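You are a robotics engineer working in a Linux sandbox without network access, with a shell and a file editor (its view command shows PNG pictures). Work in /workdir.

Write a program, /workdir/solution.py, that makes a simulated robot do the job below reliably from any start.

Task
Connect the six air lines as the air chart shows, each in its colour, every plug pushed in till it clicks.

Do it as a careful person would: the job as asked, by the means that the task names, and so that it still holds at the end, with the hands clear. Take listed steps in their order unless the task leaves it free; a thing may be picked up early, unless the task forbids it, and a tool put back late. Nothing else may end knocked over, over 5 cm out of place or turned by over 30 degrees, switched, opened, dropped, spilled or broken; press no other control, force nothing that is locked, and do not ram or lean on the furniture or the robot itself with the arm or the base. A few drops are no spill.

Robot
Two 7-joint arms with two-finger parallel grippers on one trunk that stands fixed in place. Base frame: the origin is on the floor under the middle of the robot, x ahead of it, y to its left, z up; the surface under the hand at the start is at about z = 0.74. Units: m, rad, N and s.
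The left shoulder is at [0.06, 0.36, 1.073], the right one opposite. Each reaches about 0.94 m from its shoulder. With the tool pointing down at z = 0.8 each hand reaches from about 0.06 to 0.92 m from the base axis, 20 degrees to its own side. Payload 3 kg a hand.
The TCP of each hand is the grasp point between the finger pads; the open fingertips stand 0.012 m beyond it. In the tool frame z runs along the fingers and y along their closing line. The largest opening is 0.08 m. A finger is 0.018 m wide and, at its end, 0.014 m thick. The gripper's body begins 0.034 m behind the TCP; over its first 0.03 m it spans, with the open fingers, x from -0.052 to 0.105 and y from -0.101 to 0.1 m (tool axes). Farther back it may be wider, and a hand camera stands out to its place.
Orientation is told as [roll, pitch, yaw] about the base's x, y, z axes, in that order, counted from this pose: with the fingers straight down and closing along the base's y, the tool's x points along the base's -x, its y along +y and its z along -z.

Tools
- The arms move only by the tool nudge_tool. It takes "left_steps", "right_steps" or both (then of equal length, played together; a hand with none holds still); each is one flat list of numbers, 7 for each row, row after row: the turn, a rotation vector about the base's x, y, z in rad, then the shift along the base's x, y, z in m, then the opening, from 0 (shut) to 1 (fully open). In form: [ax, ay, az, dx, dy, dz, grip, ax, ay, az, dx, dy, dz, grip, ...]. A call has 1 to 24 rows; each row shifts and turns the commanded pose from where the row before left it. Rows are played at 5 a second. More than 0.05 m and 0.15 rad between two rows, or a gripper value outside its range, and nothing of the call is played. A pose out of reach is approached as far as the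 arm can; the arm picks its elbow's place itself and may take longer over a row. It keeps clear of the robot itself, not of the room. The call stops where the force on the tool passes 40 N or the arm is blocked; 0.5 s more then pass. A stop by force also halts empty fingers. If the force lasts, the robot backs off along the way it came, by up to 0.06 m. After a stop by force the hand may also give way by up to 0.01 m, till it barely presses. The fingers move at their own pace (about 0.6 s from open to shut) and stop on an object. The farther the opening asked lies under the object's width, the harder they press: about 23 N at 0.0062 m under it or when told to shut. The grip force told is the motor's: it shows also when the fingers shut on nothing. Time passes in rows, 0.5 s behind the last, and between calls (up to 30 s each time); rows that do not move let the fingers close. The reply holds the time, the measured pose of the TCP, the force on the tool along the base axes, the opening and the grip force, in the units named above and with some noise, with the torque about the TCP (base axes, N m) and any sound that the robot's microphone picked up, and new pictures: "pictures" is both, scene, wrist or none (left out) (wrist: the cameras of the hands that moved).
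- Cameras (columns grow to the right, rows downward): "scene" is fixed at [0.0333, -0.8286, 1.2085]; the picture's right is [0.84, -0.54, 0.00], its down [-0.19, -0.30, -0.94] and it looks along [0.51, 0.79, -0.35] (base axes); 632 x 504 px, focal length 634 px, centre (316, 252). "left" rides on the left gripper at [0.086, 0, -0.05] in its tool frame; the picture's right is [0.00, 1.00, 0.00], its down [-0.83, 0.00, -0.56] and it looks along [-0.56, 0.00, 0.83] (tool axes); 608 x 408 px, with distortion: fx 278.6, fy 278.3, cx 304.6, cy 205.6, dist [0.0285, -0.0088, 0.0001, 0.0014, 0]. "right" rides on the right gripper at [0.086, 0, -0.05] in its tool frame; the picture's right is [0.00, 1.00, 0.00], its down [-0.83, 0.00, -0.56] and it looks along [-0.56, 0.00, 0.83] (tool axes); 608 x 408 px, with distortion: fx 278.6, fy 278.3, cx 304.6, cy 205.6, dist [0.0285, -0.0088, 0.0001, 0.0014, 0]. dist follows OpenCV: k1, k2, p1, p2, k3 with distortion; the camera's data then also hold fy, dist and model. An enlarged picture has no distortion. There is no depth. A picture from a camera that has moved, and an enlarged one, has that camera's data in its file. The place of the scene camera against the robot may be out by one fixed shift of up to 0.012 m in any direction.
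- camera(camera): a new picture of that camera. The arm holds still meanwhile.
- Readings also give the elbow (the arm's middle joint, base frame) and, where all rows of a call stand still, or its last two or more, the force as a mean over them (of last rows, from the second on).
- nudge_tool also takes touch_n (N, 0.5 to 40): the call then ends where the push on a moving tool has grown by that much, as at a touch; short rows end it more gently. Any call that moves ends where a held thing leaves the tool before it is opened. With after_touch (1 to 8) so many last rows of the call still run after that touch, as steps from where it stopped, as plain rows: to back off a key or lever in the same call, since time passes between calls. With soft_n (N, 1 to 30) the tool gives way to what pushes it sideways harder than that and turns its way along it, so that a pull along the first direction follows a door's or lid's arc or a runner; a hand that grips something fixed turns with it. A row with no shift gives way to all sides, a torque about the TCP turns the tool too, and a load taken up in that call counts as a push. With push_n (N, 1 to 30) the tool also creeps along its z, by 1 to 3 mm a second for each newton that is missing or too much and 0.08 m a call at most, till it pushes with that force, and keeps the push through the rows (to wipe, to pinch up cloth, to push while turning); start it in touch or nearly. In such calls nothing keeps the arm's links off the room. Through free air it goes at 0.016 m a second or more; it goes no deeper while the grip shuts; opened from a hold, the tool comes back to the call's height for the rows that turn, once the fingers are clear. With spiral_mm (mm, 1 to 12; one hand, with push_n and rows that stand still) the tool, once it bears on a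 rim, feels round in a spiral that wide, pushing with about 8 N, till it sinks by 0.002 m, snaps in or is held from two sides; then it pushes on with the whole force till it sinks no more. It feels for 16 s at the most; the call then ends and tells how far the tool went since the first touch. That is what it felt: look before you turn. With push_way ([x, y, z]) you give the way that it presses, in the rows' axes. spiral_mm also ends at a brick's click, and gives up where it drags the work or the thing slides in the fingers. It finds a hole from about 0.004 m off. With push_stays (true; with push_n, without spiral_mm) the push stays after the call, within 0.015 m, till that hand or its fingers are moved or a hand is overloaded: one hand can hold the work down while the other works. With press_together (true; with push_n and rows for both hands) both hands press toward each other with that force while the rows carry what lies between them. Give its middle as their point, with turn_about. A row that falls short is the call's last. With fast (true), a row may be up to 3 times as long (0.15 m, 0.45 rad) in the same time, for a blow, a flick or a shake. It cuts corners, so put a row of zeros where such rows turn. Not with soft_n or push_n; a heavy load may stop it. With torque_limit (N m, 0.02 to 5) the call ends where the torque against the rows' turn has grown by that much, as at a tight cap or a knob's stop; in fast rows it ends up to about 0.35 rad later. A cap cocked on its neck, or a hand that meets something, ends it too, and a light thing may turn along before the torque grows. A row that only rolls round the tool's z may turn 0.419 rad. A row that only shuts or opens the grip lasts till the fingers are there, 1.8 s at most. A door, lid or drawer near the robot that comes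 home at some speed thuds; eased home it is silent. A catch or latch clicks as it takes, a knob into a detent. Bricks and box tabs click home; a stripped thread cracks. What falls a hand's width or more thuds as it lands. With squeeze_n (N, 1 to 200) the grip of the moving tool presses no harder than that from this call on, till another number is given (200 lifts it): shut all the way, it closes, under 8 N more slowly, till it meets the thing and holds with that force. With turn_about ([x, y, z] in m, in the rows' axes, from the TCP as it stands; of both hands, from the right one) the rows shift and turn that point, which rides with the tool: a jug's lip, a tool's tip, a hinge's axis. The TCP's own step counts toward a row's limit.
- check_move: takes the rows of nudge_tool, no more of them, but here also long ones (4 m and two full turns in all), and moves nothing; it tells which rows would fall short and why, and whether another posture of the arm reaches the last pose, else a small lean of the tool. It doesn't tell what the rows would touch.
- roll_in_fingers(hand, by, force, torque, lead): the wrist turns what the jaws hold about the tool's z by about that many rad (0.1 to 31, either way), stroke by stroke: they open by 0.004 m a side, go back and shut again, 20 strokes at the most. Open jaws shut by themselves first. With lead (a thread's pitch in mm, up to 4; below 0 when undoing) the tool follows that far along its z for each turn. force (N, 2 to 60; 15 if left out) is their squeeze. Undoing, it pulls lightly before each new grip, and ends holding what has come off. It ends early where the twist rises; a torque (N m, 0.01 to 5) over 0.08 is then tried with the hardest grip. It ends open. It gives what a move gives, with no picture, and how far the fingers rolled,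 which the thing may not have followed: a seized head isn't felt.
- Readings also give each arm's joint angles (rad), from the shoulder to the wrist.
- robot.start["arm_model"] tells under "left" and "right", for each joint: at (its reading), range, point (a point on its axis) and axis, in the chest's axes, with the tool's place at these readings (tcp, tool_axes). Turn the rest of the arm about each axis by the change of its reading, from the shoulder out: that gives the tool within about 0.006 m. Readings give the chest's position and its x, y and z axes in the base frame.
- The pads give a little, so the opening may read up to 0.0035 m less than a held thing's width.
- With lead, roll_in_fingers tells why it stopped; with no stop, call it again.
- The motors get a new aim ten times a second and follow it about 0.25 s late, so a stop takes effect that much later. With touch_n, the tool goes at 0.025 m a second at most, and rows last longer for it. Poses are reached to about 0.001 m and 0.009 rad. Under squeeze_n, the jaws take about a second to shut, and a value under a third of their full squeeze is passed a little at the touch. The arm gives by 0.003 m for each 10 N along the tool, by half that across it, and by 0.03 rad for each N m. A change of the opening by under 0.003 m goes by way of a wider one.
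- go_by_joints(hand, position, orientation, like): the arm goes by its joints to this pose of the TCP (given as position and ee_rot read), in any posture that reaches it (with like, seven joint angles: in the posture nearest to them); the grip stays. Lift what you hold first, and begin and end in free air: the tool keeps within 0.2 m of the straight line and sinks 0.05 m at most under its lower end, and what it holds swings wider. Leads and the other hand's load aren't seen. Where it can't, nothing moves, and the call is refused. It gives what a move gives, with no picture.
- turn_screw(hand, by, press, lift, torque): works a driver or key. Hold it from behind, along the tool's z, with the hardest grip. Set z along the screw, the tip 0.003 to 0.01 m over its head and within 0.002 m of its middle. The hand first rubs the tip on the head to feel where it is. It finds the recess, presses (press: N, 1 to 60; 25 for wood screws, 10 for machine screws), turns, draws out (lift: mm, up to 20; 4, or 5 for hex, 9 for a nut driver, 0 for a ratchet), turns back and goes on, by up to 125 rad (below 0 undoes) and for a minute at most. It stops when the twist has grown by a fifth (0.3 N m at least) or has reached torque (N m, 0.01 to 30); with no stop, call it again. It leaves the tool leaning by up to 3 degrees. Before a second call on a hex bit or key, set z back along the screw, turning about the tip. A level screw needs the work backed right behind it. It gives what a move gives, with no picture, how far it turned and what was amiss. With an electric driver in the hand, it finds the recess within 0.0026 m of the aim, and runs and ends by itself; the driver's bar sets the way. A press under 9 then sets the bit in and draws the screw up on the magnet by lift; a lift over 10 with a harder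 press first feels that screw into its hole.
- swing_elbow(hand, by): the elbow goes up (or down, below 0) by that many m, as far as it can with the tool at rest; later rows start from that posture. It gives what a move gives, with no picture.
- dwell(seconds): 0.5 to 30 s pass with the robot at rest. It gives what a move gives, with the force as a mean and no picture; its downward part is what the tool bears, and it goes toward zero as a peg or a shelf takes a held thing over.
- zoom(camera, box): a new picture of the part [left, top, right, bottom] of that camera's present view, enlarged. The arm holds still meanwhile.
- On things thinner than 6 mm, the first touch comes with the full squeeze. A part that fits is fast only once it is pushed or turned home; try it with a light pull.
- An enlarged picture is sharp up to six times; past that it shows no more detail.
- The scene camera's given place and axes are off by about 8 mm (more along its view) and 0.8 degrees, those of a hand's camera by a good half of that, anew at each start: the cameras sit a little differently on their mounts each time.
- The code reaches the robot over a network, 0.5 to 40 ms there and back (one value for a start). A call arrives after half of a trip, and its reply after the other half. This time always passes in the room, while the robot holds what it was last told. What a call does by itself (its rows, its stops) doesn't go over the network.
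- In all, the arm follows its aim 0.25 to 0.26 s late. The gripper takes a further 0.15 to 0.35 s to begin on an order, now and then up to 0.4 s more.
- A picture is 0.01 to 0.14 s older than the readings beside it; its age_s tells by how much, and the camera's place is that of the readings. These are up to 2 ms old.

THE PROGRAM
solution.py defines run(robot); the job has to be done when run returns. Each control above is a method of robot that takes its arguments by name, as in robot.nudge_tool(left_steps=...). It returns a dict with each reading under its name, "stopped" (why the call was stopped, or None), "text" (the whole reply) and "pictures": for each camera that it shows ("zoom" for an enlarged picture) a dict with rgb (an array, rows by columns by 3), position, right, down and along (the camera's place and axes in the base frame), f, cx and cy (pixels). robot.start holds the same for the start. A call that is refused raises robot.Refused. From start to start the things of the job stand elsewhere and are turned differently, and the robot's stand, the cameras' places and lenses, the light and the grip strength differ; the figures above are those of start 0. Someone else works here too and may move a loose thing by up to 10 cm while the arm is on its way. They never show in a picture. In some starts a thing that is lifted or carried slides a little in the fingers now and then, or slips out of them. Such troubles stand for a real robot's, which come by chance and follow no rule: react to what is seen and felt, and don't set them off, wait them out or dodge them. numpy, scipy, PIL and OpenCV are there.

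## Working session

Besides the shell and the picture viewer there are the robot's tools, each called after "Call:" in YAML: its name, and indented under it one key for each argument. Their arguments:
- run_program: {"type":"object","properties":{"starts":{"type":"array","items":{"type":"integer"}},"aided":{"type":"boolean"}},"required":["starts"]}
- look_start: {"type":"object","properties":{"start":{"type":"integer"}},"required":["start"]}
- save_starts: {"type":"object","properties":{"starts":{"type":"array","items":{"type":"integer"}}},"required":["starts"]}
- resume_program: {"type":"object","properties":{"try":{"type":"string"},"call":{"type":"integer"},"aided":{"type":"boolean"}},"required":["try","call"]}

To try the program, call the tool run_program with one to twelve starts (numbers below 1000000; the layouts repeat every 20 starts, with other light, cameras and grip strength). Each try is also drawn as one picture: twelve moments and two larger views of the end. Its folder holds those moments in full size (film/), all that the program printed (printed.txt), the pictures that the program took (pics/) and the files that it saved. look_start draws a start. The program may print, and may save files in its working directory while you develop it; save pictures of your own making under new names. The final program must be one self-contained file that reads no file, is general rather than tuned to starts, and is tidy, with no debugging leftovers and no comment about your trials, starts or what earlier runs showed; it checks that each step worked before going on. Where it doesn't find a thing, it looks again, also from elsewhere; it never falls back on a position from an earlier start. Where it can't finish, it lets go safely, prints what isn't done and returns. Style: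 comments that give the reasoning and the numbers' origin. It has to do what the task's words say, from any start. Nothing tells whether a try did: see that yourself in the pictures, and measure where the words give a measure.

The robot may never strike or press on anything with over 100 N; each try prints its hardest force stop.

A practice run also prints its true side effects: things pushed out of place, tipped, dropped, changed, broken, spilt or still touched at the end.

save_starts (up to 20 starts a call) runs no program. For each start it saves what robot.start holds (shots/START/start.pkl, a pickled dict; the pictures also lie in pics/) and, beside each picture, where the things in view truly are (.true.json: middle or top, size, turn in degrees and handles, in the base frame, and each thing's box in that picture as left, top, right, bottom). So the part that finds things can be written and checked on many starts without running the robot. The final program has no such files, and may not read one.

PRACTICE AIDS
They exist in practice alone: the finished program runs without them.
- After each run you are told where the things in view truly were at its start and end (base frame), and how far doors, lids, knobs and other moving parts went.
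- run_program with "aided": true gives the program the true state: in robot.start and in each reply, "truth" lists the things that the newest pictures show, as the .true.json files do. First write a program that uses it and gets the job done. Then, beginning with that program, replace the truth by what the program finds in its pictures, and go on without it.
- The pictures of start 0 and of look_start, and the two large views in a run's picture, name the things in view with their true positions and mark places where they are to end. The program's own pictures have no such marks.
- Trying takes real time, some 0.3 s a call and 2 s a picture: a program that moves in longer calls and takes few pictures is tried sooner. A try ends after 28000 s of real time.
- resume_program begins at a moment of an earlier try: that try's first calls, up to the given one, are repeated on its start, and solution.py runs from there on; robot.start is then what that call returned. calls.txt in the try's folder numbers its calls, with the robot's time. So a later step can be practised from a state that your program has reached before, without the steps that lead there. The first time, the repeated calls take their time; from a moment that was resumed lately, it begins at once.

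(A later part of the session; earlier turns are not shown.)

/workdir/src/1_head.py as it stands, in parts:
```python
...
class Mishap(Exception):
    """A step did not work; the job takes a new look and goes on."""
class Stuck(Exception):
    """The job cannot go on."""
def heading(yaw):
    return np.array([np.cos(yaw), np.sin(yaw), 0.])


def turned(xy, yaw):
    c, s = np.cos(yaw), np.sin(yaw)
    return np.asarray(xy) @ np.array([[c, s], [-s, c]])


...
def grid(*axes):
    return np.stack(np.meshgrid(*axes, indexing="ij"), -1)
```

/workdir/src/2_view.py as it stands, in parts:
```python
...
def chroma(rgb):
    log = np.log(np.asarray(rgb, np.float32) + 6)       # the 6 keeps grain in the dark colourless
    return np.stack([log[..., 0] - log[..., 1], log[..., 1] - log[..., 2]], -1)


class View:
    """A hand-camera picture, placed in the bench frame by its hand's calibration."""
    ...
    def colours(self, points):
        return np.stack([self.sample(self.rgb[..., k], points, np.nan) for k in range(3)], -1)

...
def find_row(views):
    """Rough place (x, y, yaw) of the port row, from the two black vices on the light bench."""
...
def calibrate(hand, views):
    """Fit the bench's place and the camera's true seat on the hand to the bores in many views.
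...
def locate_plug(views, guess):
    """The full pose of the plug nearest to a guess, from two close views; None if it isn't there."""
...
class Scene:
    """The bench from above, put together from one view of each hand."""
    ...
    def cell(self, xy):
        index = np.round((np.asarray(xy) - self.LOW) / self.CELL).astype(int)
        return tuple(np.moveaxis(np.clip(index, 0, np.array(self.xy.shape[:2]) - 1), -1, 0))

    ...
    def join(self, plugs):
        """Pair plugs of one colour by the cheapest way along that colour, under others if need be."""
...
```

```bash
cd /workdir/src; cat > 3_hand.py <<'EOF'
# ---------------------------------------------------------------- the hands

class Hand:
    """One arm. Poses are (x, y, z, roll, pitch, yaw) of the TCP in the bench frame."""

    def __init__(self, arms, side):
        self.arms, self.side = arms, side
        self.outward = 1 if side == "left" else -1
        # The bench frame (x, y, z, yaw) in the base frame, then the camera's shift and turn on its seat.
        self.calibration = np.r_[0, 0, BENCH_TOP, np.zeros(7)]
        self.bench_tint = np.zeros(2, np.float32)
        self.opening = OPEN

    def reading(self, name):
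        return np.array(self.arms.readings[f"{self.side}_{name}"])

    def wrapped(self, yaw):
        """The same yaw within the wrist's range, which is the wider for turns toward the other arm."""
        return (yaw + self.outward * .9 + np.pi) % (2 * np.pi) - np.pi - self.outward * .9

    @property
    def pose(self):
        c = self.calibration
        p, (roll, pitch, yaw) = self.reading("position") - c[:3], self.reading("ee_rot")
        return np.array([*turned(p[:2], -c[3]), p[2], roll, pitch, self.wrapped(yaw - c[3])])

    @property
    def holding(self):
        return self.opening == 0 and self.reading("width") > .003

    def reaches(self, xy):
        """Within the arm's reach, and not so far across that the other arm is in the way."""
        xy = np.asarray(xy)[..., :2]
        base = turned(xy, self.calibration[3]) + self.calibration[:2]
        return (np.linalg.norm(base - SHOULDER[self.side], axis=-1) < REACH) & (xy[..., 1] * self.outward > -.2)

    def rows(self, poses, step):
        to_base = Rotation.from_euler("z", self.calibration[3])
        rows, here = [], self.pose
        for pose in poses:
            pose = np.array([*pose[:5], self.wrapped(pose[5])])
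            count = int(max(1, np.ceil(np.linalg.norm(pose[:3] - here[:3]) / step),
                            np.ceil(np.abs(pose[3:] - here[3:]).sum() / min(.14, 4 * step))))
            way = np.linspace(here, pose, count + 1)
            turns = Rotation.from_euler("xyz", way[:, 3:])
            rows += np.c_[to_base.apply((turns[1:] * turns[:-1].inv()).as_rotvec()),
                          to_base.apply(np.diff(way[:, :3], axis=0)), [self.opening / .08] * count].tolist()
            here = pose
        return rows

    def still(self, count):
        return [[0.] * 6 + [self.opening / .08]] * count

    def go(self, *poses, **options):
        return self.arms.move({self: poses}, **options)

    def view_from(self, *poses, **options):
        return self.arms.views_from({self: poses}, **options)[0]

    def grip(self, opening):
        self.opening = opening
        self.arms.play({self: self.still(1)})

    def rise(self, height):
        """The pose straight above, no lower than that."""
        pose = self.pose
        pose[2] = max(pose[2], height)
        return pose


def upright(point, yaw=0., z=None):
    return np.array([point[0], point[1], point[2] if z is None else z, 0, 0, yaw])


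def aimed_at(target, distance, angles):
    """The hand's pose that has the target in the middle of its camera's picture."""
    axes = Rotation.from_euler("xyz", angles).as_matrix() @ UPRIGHT
    return np.r_[target - axes @ (CAMERA_AT + distance * CAMERA_AXIS), angles]


class Arms:
    def __init__(self, robot):
        self.robot, self.readings = robot, robot.start
        self.hands = [Hand(self, "left"), Hand(self, "right")]
        self.heard = ""

    def play(self, rows, **options):
        """Play each hand's rows, in as many calls as it takes; ends at a stop."""
        count = max(len(r) for r in rows.values())
        rows = {hand: r + hand.still(count - len(r)) for hand, r in rows.items()}
        pictures = options.pop("pictures", "none")
        for first in range(0, count, 24):
            steps = {f"{hand.side}_steps": np.ravel(r[first:first + 24]).tolist() for hand, r in rows.items()}
            try:
                self.readings = self.robot.nudge_tool(**steps, **options,
                                                      pictures=pictures if first + 24 >= count else "none")
            except self.robot.Refused as refusal:
                raise Mishap(f"a move was refused: {refusal}")
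            self.heard += f" {self.readings.get('heard', '')}"
            if self.readings["stopped"]:
                break
        return self.readings

    def move(self, paths, step=.04, settle=0, **options):
        """Follow the poses. Only a move that feels its way (touch_n) may end short."""
        reply = self.play({hand: hand.rows(poses, step) + hand.still(settle) for hand, poses in paths.items()},
                          **options)
        if "touch_n" not in options:
            if reply["stopped"]:
                raise Mishap(f"a move was stopped: {reply['stopped']}")
            for hand, poses in paths.items():
                if np.linalg.norm(hand.pose[:3] - poses[-1][:3]) > .02:
                    raise Mishap(f"the {hand.side} hand fell short")
        return reply

    def views_from(self, paths, **options):
        # Pictures are up to 0.14 s old, so the hands rest for a row first.
        pictures = self.move(paths, settle=1, pictures="wrist", **options)["pictures"]
        return [View(pictures[hand.side], hand) for hand in paths]


def clear_of_blocks(xy, yaw):
    """Whether an upright hand down at the bench there misses the blocks and the chart behind them.

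    The outline is that of the gripper's body, the box on its front and the camera behind, plus 4 mm.
    """
    outline = np.array([(x, y) for x in (-.022, .022) for y in np.linspace(-.105, .105, 7)]
                       + [(x, y) for x in (-.11, -.06, .056) for y in (-.022, .022)])
    points = np.asarray(xy)[..., None, :2] + turned(outline, yaw)
    return ~((points[..., 0] > BLOCK_FACE) & (np.abs(points[..., 1]) < BLOCKS_END)).any(-1)


def grip_yaw(plug, grip_at=GRIP_AT):
    """The hand's yaw for a plug: along it, or up to 24 degrees off, which the pads straighten out."""
    for off in sorted(np.radians(np.arange(-24, 25, 3)), key=abs):
        if clear_of_blocks(plug.at(grip_at), plug.yaw + off):
            return plug.yaw + off
    return None


def finger_room(plug, yaw, opening, grip_at, inner):
    """Points, level with the bench, that the two open fingers come down on or close over."""
    across = np.arange(inner, opening / 2 + .0151, .0015)
    points = grid(np.arange(-.0095, .0096, .0015), np.r_[across, -across]).reshape(-1, 2)
    return plug.at(grip_at)[:2] + turned(points, yaw)


EOF
cat > 4_job.py <<'EOF'
# ---------------------------------------------------------------- the job

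TRAVEL = .15        # the empty fingers clear the gauge and the blower's pipe, 0.13 high
CARRY = .26         # a line hangs 0.22 below the plug that it is held by
LANE = -.07         # lines are carried here, so that one that slips lands on the bench


def ports_of(row):
    """The two ports of a chart row, the left one first."""
    return sorted((row[0], row[2]), key=lambda port: -PORT_Y[port])


def work_zone(row):
    """The stretch of the bench (from y, to y) that a line takes up while it is being connected."""
    y = PORT_Y[ports_of(row)[0]]
    return y - .195, y + .035


def in_zone(points, zone):
    return ((points[..., 1] > zone[0]) & (points[..., 1] < zone[1]) & (points[..., 0] < .01)).any(-1)


class Job:
    def __init__(self, robot):
        self.arms = Arms(robot)
        self.left, self.right = self.hands = self.arms.hands
        self.filled = {}            # port: colour of the plug latched in it
        self.failures = []          # where a grasp has failed
        self.picked_at = None

    def hand_for(self, row):
        return self.left if PORT_Y[row[0]] > 0 else self.right

    def make_way(self, hand):
        """The other hand's path to its place out of the way."""
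        other = self.right if hand is self.left else self.left
        return {other: [upright((-.2, .47 * other.outward, .33))]}

    # ---- survey

    def survey(self):
        """Find the port row, then calibrate each hand's camera on its own ports."""
        for x, y, z in ((.52, 0, .36), (.45, -.05, .38), (.58, .05, .34)):
            for hand in self.hands:
                hand.calibration = np.r_[0, 0, BENCH_TOP, np.zeros(7)]
            views = self.arms.views_from({h: [h.rise(.3), (x, y - .04 + .3 * h.outward, z, 0, .35, 0)]
                                          for h in self.hands})
            row = find_row(views)
            if row is None:
                continue
            for hand, view in zip(self.hands, views):
                hand.calibration[[0, 1, 3]] = row
                bench = grid(np.arange(-.2, -.02, .01), np.arange(-.55, .55, .01), [0.])
                hand.bench_tint = np.nanmedian(chroma(view.colours(bench)).reshape(-1, 2), 0)
            # Turning the hand about all three axes is what shows the camera's shift on its seat.
            shots = []
            for distance, *angles in ((.25, 0, -.1, 0), (.2, .35, -.3, .5), (.2, -.35, -.35, .45), (.17, 0, -.55, 0),
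                                      (.2, .35, -.35, -.45), (.2, -.35, -.3, -.5)):
                shots.append(self.arms.views_from(
                    {h: [aimed_at(np.array([0, .22 * h.outward, PORT_Z]), distance, angles)] for h in self.hands}))
            if all(calibrate(hand, own) for hand, own in zip(self.hands, zip(*shots))):
                return
        raise Stuck("the ports were not found")

    def look(self, again=0):
        """The whole bench, with the cameras 0.4 above it; a repeated look is taken from elsewhere."""
        x, y = ((-.09, .28), (-.06, .23), (-.12, .33))[again % 3]
        views = self.arms.views_from({h: [h.rise(TRAVEL), (x, y * h.outward, .32, 0, .35, 0)] for h in self.hands})
        return Scene(views, self.filled)

    # ---- taking a plug

    def crowding(self, scene, plug):
        """How hard a plug is to take: the area (mm2) of other things where the fingers go."""
        yaw = grip_yaw(plug)
        if yaw is None or plug.port or not any(h.reaches(plug.centre) for h in self.hands):
            return np.inf
        area = sum(np.sum(scene.maps[c][scene.cell(finger_room(plug, yaw, OPEN, GRIP_AT, .011 if c == plug.colour
                                                               else .0075))] > .5) for c in TINTS) * 2.25
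        return area + 150 * sum(np.linalg.norm(plug.centre - p) < .015 for p in self.failures)

    def take(self, hand, guess):
        """Grip a plug by its sleeve. Returns the plug as it lay."""
        yaw = grip_yaw(guess)
        over = guess.at(GRIP_AT)
        aside = min((over + sign * .06 * heading(yaw + np.pi / 2) for sign in (1, -1)),
                    key=lambda p: p[0] - 10 * hand.reaches(p))
        hand.opening = OPEN
        self.arms.move({hand: [upright(aside, yaw, TRAVEL + .03)], **self.make_way(hand)})
        # Two views 60 mm apart give the plug's height, in case it rests on something.
        views = [hand.view_from(upright(aside, yaw, .11)), hand.view_from(upright(over, yaw, .11),
                                                                         upright(over, yaw, .085))]
        plug = locate_plug(views, guess)
        if plug is None or grip_yaw(plug) is None:
            self.failures.append(guess.centre)
            raise Mishap(f"the {guess.colour} plug is not where it was seen")
        yaw = grip_yaw(plug)
        grasp = upright(plug.at(GRIP_AT) + [0, 0, GRIP_DEPTH], yaw)
        grasp[2] = max(grasp[2], SLEEVE_R + GRIP_DEPTH)
        hand.go(upright(grasp, yaw, .06), upright(grasp, yaw, grasp[2] + .016), step=.025)
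        hand.go(grasp, step=.002, touch_n=4)
        if hand.pose[2] > grasp[2] + .002:
            self.failures.append(plug.centre)
            raise Mishap(f"a finger came down on something beside the {plug.colour} plug")
        hand.grip(0)
        if abs(hand.reading("width") - .012) > .002:
            self.failures.append(plug.centre)
            hand.grip(OPEN)
            raise Mishap(f"the fingers did not close on the {plug.colour} sleeve")
        self.picked_at = hand.pose
        return plug

    def lift_line(self, hand):
        """Lift a whole line clear. The hand moves ahead as it rises, so the far plug doesn't drag."""
        pose = hand.pose
        ahead = heading(pose[5]) * (1 if hand.reaches(pose[:3] + .06 * heading(pose[5])) else 0)
        hand.go(*(upright(pose[:3] + s * ahead, pose[5], z) for s, z in ((0, .07), (.015, .13), (.06, .22), (.06, CARRY))),
                step=.02)

    def carry(self, hand, to):
        pose = hand.pose
        same_end = min(pose[1] * hand.outward, to[1] * hand.outward) > BLOCKS_END + .05
        way = [] if same_end else [upright((min(pose[0], LANE), pose[1], CARRY), pose[5]),
                                   upright((min(to[0], LANE), to[1], CARRY), to[5])]
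        hand.go(*way, to, step=.025, settle=2)

    def set_down(self, hand, pose):
        hand.go(upright(pose, pose[5], .03), step=.02)
        hand.go(upright(pose, pose[5], SLEEVE_R + GRIP_DEPTH + .001), step=.002, touch_n=4)
        hand.grip(OPEN)
        hand.go(hand.rise(.06), step=.02)

    # ---- moving a line out of the way

    def free_spot(self, scene, line, plug, hand, user, zones):
        """Where to lay a line: the pose of the hand that holds it by that plug.

        The spot is outside the first of the zones and, if it can be, outside the later ones.
        """
        own = np.zeros(scene.xy.shape[:2], bool)
        own[scene.cell(line.course)] = True
        own = ndimage.distance_transform_edt(~own) * scene.CELL < .014
        others = np.any([(m > .5) & ~(own & (c in (line.colour, "yellow"))) for c, m in scene.maps.items()], 0)
        room = ndimage.distance_transform_edt(~ndimage.binary_opening(others, np.ones((2, 2)))) * scene.CELL
        # At rest a line is a U, 0.09 between its plugs and 0.165 from their tips to the bend.
        side = line.side(plug)
        outline = np.array([(u, side * v) for u in np.linspace(-.115, .034, 9) for v in np.linspace(0, .09, 5)]
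                           + [(-.132, side * .045)])
        places = grid(np.arange(-.22, .17, .01), np.arange(-.57, .571, .01)).reshape(-1, 2)
        best = (np.inf, None)
        for yaw in (0, np.pi / 2, -np.pi / 2):
            points = places[:, None] + turned(outline, yaw)
            mate = places + turned([0, side * .09], yaw)
            first = mate if side > 0 else places
            inside = np.minimum(points[..., 0] - BENCH_FRONT, BENCH_SIDE - np.abs(points[..., 1]))
            gap = room[scene.cell(points)].min(1)
            ok = ((inside.min(1) > -.02) & (inside[:, outline[:, 0] > -.05].min(1) > .035) & (gap > .015)
                  & ~((points[..., 0] > -.01) & (np.abs(points[..., 1]) < BLOCKS_END + .03)).any(1)
                  & (points[..., 0].max(1) < .17) & ~in_zone(points, (zones[0][0] - .025, zones[0][1] + .025))
                  & clear_of_blocks(places, yaw) & clear_of_blocks(first, yaw) & clear_of_blocks(first + .012, yaw)
                  & clear_of_blocks(first + [.012, -.012], yaw)
                  & hand.reaches(places) & hand.reaches(places + .07 * heading(yaw)[:2]) & user.reaches(first))
            cost = (sum(in_zone(points, (a - .02, b + .02)) for a, b in zones[1:]) + .3 * (yaw != 0)
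                    + 30 * np.clip(.04 - gap, 0, None) + 15 * np.clip(.01 - inside.min(1), 0, None)
                    + .5 * np.linalg.norm(places - plug.centre[:2], axis=1) + np.where(ok, 0, np.inf))
            if cost.min() < best[0]:
                best = (cost.min(), upright((*places[cost.argmin()], 0), yaw))
        return best[1]

    def move_aside(self, scene, line, user, zones):
        plug = min(line.plugs, key=lambda p: self.crowding(scene, p))
        if self.crowding(scene, plug) == np.inf:
            raise Mishap(f"no plug of a {line.colour} line can be reached")
        hand = user if user.reaches(plug.centre) else next(h for h in self.hands if h is not user)
        spot = self.free_spot(scene, line, plug, hand, user, zones)
        if spot is None:
            raise Mishap(f"there is no room to lay a {line.colour} line aside")
        self.take(hand, plug)
        self.lift_line(hand)
        self.lay_line(hand, spot)

    def lay_line(self, hand, spot):
        """The lift in reverse, which leaves the line in its natural U."""
        yaw, ahead = spot[5], heading(spot[5])
        self.carry(hand, upright(spot[:3] + .06 * ahead, yaw, CARRY))
        hand.go(*(upright(spot[:3] + s * ahead, yaw, z) for s, z in ((.06, .22), (.02, .13), (0, .07))), step=.02)
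        self.set_down(hand, spot)

    # ---- plugging in

    def insert(self, hand, port, colour, height):
        """Push the held plug home, prove the latch by a light pull, and let go."""
        y = PORT_Y[port]
        hand.go(upright((-NOSE - .012, y, height)), step=.02)
        # The joints stick by up to 1 mm when they reverse, so the aim is trimmed while creeping forward.
        for gap in (.007, .004, .003, .002):
            hand.go(upright((-NOSE - gap, y, height)))
        self.arms.heard = ""
        self.arms.play({hand: hand.still(4)}, push_n=18, spiral_mm=3,
                       push_way=heading(hand.calibration[3]).tolist())
        seated = hand.pose
        if "snap" not in self.arms.heard:
            hand.go(upright((-NOSE - .012, y, height)), step=.002, touch_n=8)
            raise Mishap(f"no click at port {port}")
        self.filled[port] = colour
        hand.grip(AJAR)
        hand.go(upright(seated[:3] - [.004, 0, 0], z=seated[2] + .02), upright(seated[:3] - [.02, 0, 0], z=.11), step=.02)

    def connect_first(self, hand, line, port):
        """Bring a line to the left one of its ports.

        The line is lowered well back from the ports and then slid forward: its free plug lags
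        behind and ends up about 0.08 out from the blocks, where the hand has room to take it.
        """
        plug = self.take(hand, line.plugs[0])
        height = hand.pose[2] + PORT_Z - plug.centre[2]
        y = PORT_Y[port]
        self.lift_line(hand)
        self.carry(hand, upright((-.11, y - .06, CARRY)))
        hand.go(upright((-.11, y - .06, .21)), upright((-.12, y, .11)), upright((-.12, y, .055)),
                upright((-.06, y, .05)), step=.015)
        self.insert(hand, port, line.colour, height)

    def connect_second(self, hand, plug, port):
        plug = self.take(hand, plug)
        pose = hand.pose
        height = pose[2] + PORT_Z - plug.centre[2]
        x = -NOSE - .012
        hand.go(upright(pose, pose[5], .05), upright((min(pose[0], x - .02), pose[1], .08)),
                upright((x - .01, PORT_Y[port], .08)), step=.02)
        self.insert(hand, port, plug.colour, height)

    # ---- choosing what to do

    def step(self, index, scene):
        """Do the next thing that the chart's row of that number needs."""
        row = CHART[index]
        hand, colour, (first, second) = self.hand_for(row), row[1], ports_of(row)
        loose = [line for line in scene.lines if line.loose]
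        # Of two lines of one colour, the left one is for the left ports.
        row_of = {}
        for c in TINTS:
            rows = [i for i, r in enumerate(CHART) if r[1] == c and ports_of(r)[0] not in self.filled]
            lines = sorted((line for line in loose if line.colour == c), key=lambda line: -len(line.plugs))[:len(rows)]
            row_of.update(zip(sorted(lines, key=lambda line: -line.course[:, 1].mean()), rows))

        def clear_away(line):
            passed = [line]
            while above := [o for o in passed[-1].under if o.loose and o not in passed]:
                passed.append(above[0])
            line = passed[-1]
            own = row_of.get(line, index)
            self.move_aside(scene, line, self.hand_for(CHART[own]),
                            [work_zone(r) for r in CHART[index:max(own, index + 1)]])

        if first in self.filled:
            line = next(line for line in scene.lines if any(p.port == first for p in line.plugs))
            plug = next((p for p in line.plugs if p.port is None), None)
            if plug is None or self.crowding(scene, plug) == np.inf:
                raise Mishap(f"the free end of the {colour} line was not found where it can be taken")
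            near = [o for o in loose if o in line.under
                    or np.linalg.norm(o.course - plug.at(GRIP_AT)[:2], axis=1).min() < .03]
            return clear_away(near[0]) if near else self.connect_second(hand, plug, second)
        line = next((line for line, i in row_of.items() if i == index), None)
        if line is None:
            raise Mishap(f"no loose {colour} line was found")
        in_the_way = [o for o in loose if o is not line and in_zone(o.course, work_zone(row))]
        if in_the_way:
            return clear_away(in_the_way[0])
        plug = line.plugs[0]
        if (any(o.loose for o in line.under) or line.side(plug) > 0 or not hand.reaches(plug.centre)
                or self.crowding(scene, plug) > 10 or abs(grip_yaw(plug) - plug.yaw) > .06):
            return clear_away(line)
        return self.connect_first(hand, line, first)

    def recover(self):
        """Lay down what a hand still holds, where it came from."""
        for hand in self.hands:
            if hand.holding:
                pose = self.picked_at
                hand.go(hand.rise(.08), upright(pose, pose[5], .08), step=.02)
                self.set_down(hand, pose)
            elif hand.opening == 0:
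                hand.grip(AJAR)

    def connect_all(self):
        for index, row in enumerate(CHART):
            mishaps = 0
            for _ in range(16):
                if row[0] in self.filled and row[2] in self.filled:
                    break
                try:
                    self.step(index, self.look(mishaps))
                except Mishap as mishap:
                    print(f"{mishap}; looking again")
                    mishaps += 1
                    self.recover()
            else:
                raise Stuck("too many attempts")


def run(robot):
    job = Job(robot)
    try:
        job.survey()
        job.connect_all()
        job.look()
    except (Stuck, Mishap) as trouble:
        print(f"Stopped: {trouble}")
    for valve, colour, goal in CHART:
        done = valve in job.filled and goal in job.filled
        print(f"{colour} line from {valve} to {goal}: {'connected' if done else 'NOT connected'}")
EOF
cat > 9_dev.py <<'EOF'


# ======== development wrapper ========
import pickle, traceback, time as _time
_log = open('log.txt', 'w')
_run = run
_T = {}
_dump = []
def L(*a):
    print(*[np.round(x, 4) if isinstance(x, (np.ndarray, float)) else x for x in a], file=_log, flush=True)
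np.set_printoptions(suppress=True, linewidth=200)
def _truth(job, near=None, radius=.2):
    out = []
    for t in _T.get('truth', []):
        if 'plug' in t['name']:
            c = np.array(t['centre']) - np.r_[job.left.calibration[:2], .74]
            if near is None or np.linalg.norm(c - near[:3]) < radius:
                out.append((t['name'][0], c.round(4).tolist(), t['yaw'] + 90, t['tilt'] - 90))
    return out
def _pack(v):
    return dict(data=v.data, cal=v.hand.calibration.copy(), tint=v.hand.bench_tint, side=v.hand.side)
class _Robot:
    def __init__(s, r): s.r = r; s.start = r.start; s.Refused = r.Refused; s.n = 0
    def __getattr__(s, name):
        def call(**kw):
            s.n += 1
            r = getattr(s.r, name)(**kw)
            if 'truth' in r and r.get('pictures'): _T['truth'] = r['truth']
            extra = [l for l in r['text'].split('\n') if not l.startswith(('left', 'right', 'chest', 'time'))]
            if name == 'nudge_tool' and (extra or 'push_n' in kw):
                side = 'left' if 'left_steps' in kw else 'right'
                L('   call', s.n, 't', r['time_s'], extra, 'F', r[side + '_contact_force'], 'w', r[side + '_width'])
            return r
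        return call
def _wrap(cls, name, pre=None, post=None):
    f = getattr(cls, name) if cls else globals()[name]
    def g(*a, **k):
        if pre: pre(*a, **k)
        r = f(*a, **k)
        if post: post(r, *a, **k)
        return r
    if cls: setattr(cls, name, g)
    else: globals()[name] = g
def _P(p): return None if p is None else (p.colour[0], (p.centre * 1000).round(1).tolist(), round(float(np.degrees(p.yaw))), round(float(np.degrees(p.rise))), round(float(p.misfit), 3))
def run(robot):
    rb = _Robot(robot); J = []
    _wrap(Job, '__init__', post=lambda r, j, *a: J.append(j))
    _wrap(None, 'find_row', post=lambda r, v: (L('row', r), _dump.append(('row', [_pack(x) for x in v]))))
    _wrap(None, 'calibrate', post=lambda r, h, v: (L('cal', h.side, r, h.calibration), _dump.append(('cal', [_pack(x) for x in v]))))
    def looked(s, j, *a):
        _dump.append(('scene', [_pack(v) for v in s.views], dict(j.filled), rb.n))
        L('LOOK call', rb.n, 't', j.arms.readings['time_s'], 'dump', len(_dump) - 1, ' | '.join(l.colour[0] + ''.join('(%d,%d,%d)' % (p.centre[0] * 1000, p.centre[1] * 1000, np.degrees(p.yaw)) for p in l.plugs if not p.port) + ''.join('<' + o.colour[0] for o in l.under) for l in s.lines if not all(p.port for p in l.plugs) or len(l.plugs) < 2))
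    _wrap(Job, 'look', post=looked)
    def located(r, v, g):
        _dump.append(('plug', [_pack(x) for x in v], g.colour, g.pose, _truth(J[0], g.centre, .03)))
        L('  located', _P(r), 'dump', len(_dump) - 1, _truth(J[0], g.centre, .03))
    _wrap(None, 'locate_plug', post=located)
    def inhand(tag, j, h):
        if DEV_INHAND:
            r = rb.camera(camera=h.side); t = _truth(j, h.pose, .04)
            _dump.append(('inhand', [_pack(View(r['pictures'][h.side], h))], h.pose, t, tag))
        L('  ' + tag, 'call', rb.n, h.pose, 'w', h.reading('width'), _truth(j, h.pose, .2 if tag == 'insert' else .03) if DEV_INHAND else '')
    _wrap(Job, 'take', post=lambda r, j, h, *a, **k: inhand('took', j, h))
    _wrap(Job, 'insert', pre=lambda j, h, *a, **k: inhand('insert', j, h))
    _wrap(Job, 'lay_line', pre=lambda j, h, s: L('  lay', s))
    _wrap(Arms, 'play', pre=lambda a, rows, **k: 'push_n' in k and L('  push from', list(rows)[0].pose), post=lambda r, a, rows, **k: 'push_n' in k and L('  push to  ', list(rows)[0].pose))
    _wrap(Mishap, '__init__', pre=lambda s, m: L('MISHAP call', rb.n, m))
    t0 = _time.time()
    try:
        _run(rb)
    except Exception:
        L(traceback.format_exc()); print('EXC', traceback.format_exc()[-300:])
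    L('real', round(_time.time() - t0), 'cpu', round(_time.process_time()))
    pickle.dump(_dump, open('dump.pkl', 'wb'))
EOF
cat > ../build.sh <<'EOF'
#!/bin/bash
cd /workdir; cat src/[1-5]*.py > core.py
if [ "$1" = final ]; then cp core.py solution.py; else cat core.py src/9_dev.py > solution.py; echo "DEV_INHAND = ${1:-False}" >> solution.py; fi
python -m py_compile solution.py
EOF
chmod +x ../build.sh; ../build.sh True
cd ..; cat > dev/lib.py <<'EOF'
import sys,pickle,glob,time; sys.path.insert(0,'/workdir')
from core import *
np.set_printoptions(precision=4,suppress=True,linewidth=170)
class H:
    def __init__(s,cal,tint=None,side=None): s.calibration=np.array(cal,float); s.bench_tint=tint; s.side=side
def unpack(d): return View(d['data'],H(d['cal'],d['tint'],d['side']))
def load(n): return pickle.load(open(glob.glob(f'/workdir/runs/{int(n):03d}_*/dump.pkl')[0],'rb'))
def draw(s,scale=1.0):
    cells=grid(np.arange(.2,-.34,-.001/scale),np.arange(.66,-.66,-.001/scale),[HOSE_R])[:,:,0]
    im=np.nan_to_num(np.where(cells[...,1:2]>0,*(v.colours(cells) for v in s.views)))[:,:,::-1].astype(np.uint8).copy()
    px=lambda p:(int((.66-p[1])*1000*scale),int((.2-p[0])*1000*scale))
    for l in s.lines:
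        for p in l.course[::3]: cv2.circle(im,px(p),0,(255,255,255),-1)
        for k,p in enumerate(l.plugs):
            if p.port: continue
            cv2.line(im,px(p.at(0)),px(p.at(.04)),(255,0,255) if k else (255,255,0),1);cv2.putText(im,'%d'%(p.misfit*100),px(p.at(.045)),0,.35,(0,0,0))
        if l.under: cv2.putText(im,l.colour[0]+'<'+''.join(o.colour[0] for o in l.under),px(l.course.mean(0)),0,.45,(0,0,0),1)
    return im
EOF
python - <<'EOF'
import sys;sys.path.insert(0,'/workdir/dev')
from lib import *
o=pickle.load(open('runs/003_start0/out.pkl','rb'));ov=[r for r in o if r['side']=='over']
vs=[View(ov[1]['pictures']['left'],H(np.r_[0,0,.74,np.zeros(7)])),View(ov[0]['pictures']['right'],H(np.r_[0,0,.74,np.zeros(7)]))]
t=time.time();row=find_row(vs);print(row,time.time()-t)
for v,side in zip(vs,('left','right')):
    h=v.hand;h.calibration[[0,1,3]]=row or (.55,-.1,0)
    t=time.time();print(calibrate(h,[View(r['pictures'][side],h) for r in o if r['side']==side and side in r['pictures']]),h.calibration,time.time()-t)
    h.bench_tint=np.nanmedian(chroma(v.colours(grid(np.arange(-.2,-.02,.01),np.arange(-.55,.55,.01),[0.]))).reshape(-1,2),0)
t=time.time();s=Scene(vs,{});print(time.time()-t)
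cv2.imwrite('v/w.png',draw(s))
for l in s.lines: print(l.colour,[(p.centre+[.5526,-.1,0],np.degrees(p.yaw).round()) for p in l.plugs],len(l.course))
EOF
```

```text
(np.float64(0.5500000000000002), np.float64(-0.10499999999999982), np.float64(-0.12499999999999983)) 4.826765775680542
True [ 0.5535 -0.0998  0.7408  0.0021  0.0003 -0.0026  0.0088  0.0127  0.0045  0.0012] 3.8569343090057373
True [ 0.5527 -0.1001  0.74   -0.0021  0.0008  0.0039  0.0085 -0.0097 -0.0017  0.0014] 3.8766143321990967
2.4181716442108154
red [(array([ 0.4329, -0.2731,  0.0065]), np.float64(-5.0)), (array([ 0.4261, -0.354 ,  0.0065]), np.float64(1.0))] 243
red [(array([0.6144, 0.408 , 0.0065]), np.float64(-18.0)), (array([0.5875, 0.3225, 0.0065]), np.float64(-17.0))] 243
green [(array([0.4967, 0.1953, 0.0065]), np.float64(6.0)), (array([0.5059, 0.1063, 0.0065]), np.float64(6.0))] 244
green [(array([ 0.507 , -0.3278,  0.0065]), np.float64(-29.0)), (array([ 0.4651, -0.407 ,  0.0065]), np.float64(-27.0))] 232
blue [(array([0.4121, 0.0363, 0.0065]), np.float64(-14.0)), (array([ 0.3901, -0.0494,  0.0065]), np.float64(-12.0))] 237
yellow [(array([ 0.4249, -0.1306,  0.0065]), np.float64(7.0)), (array([ 0.436 , -0.2191,  0.0065]), np.float64(8.0))] 242
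```

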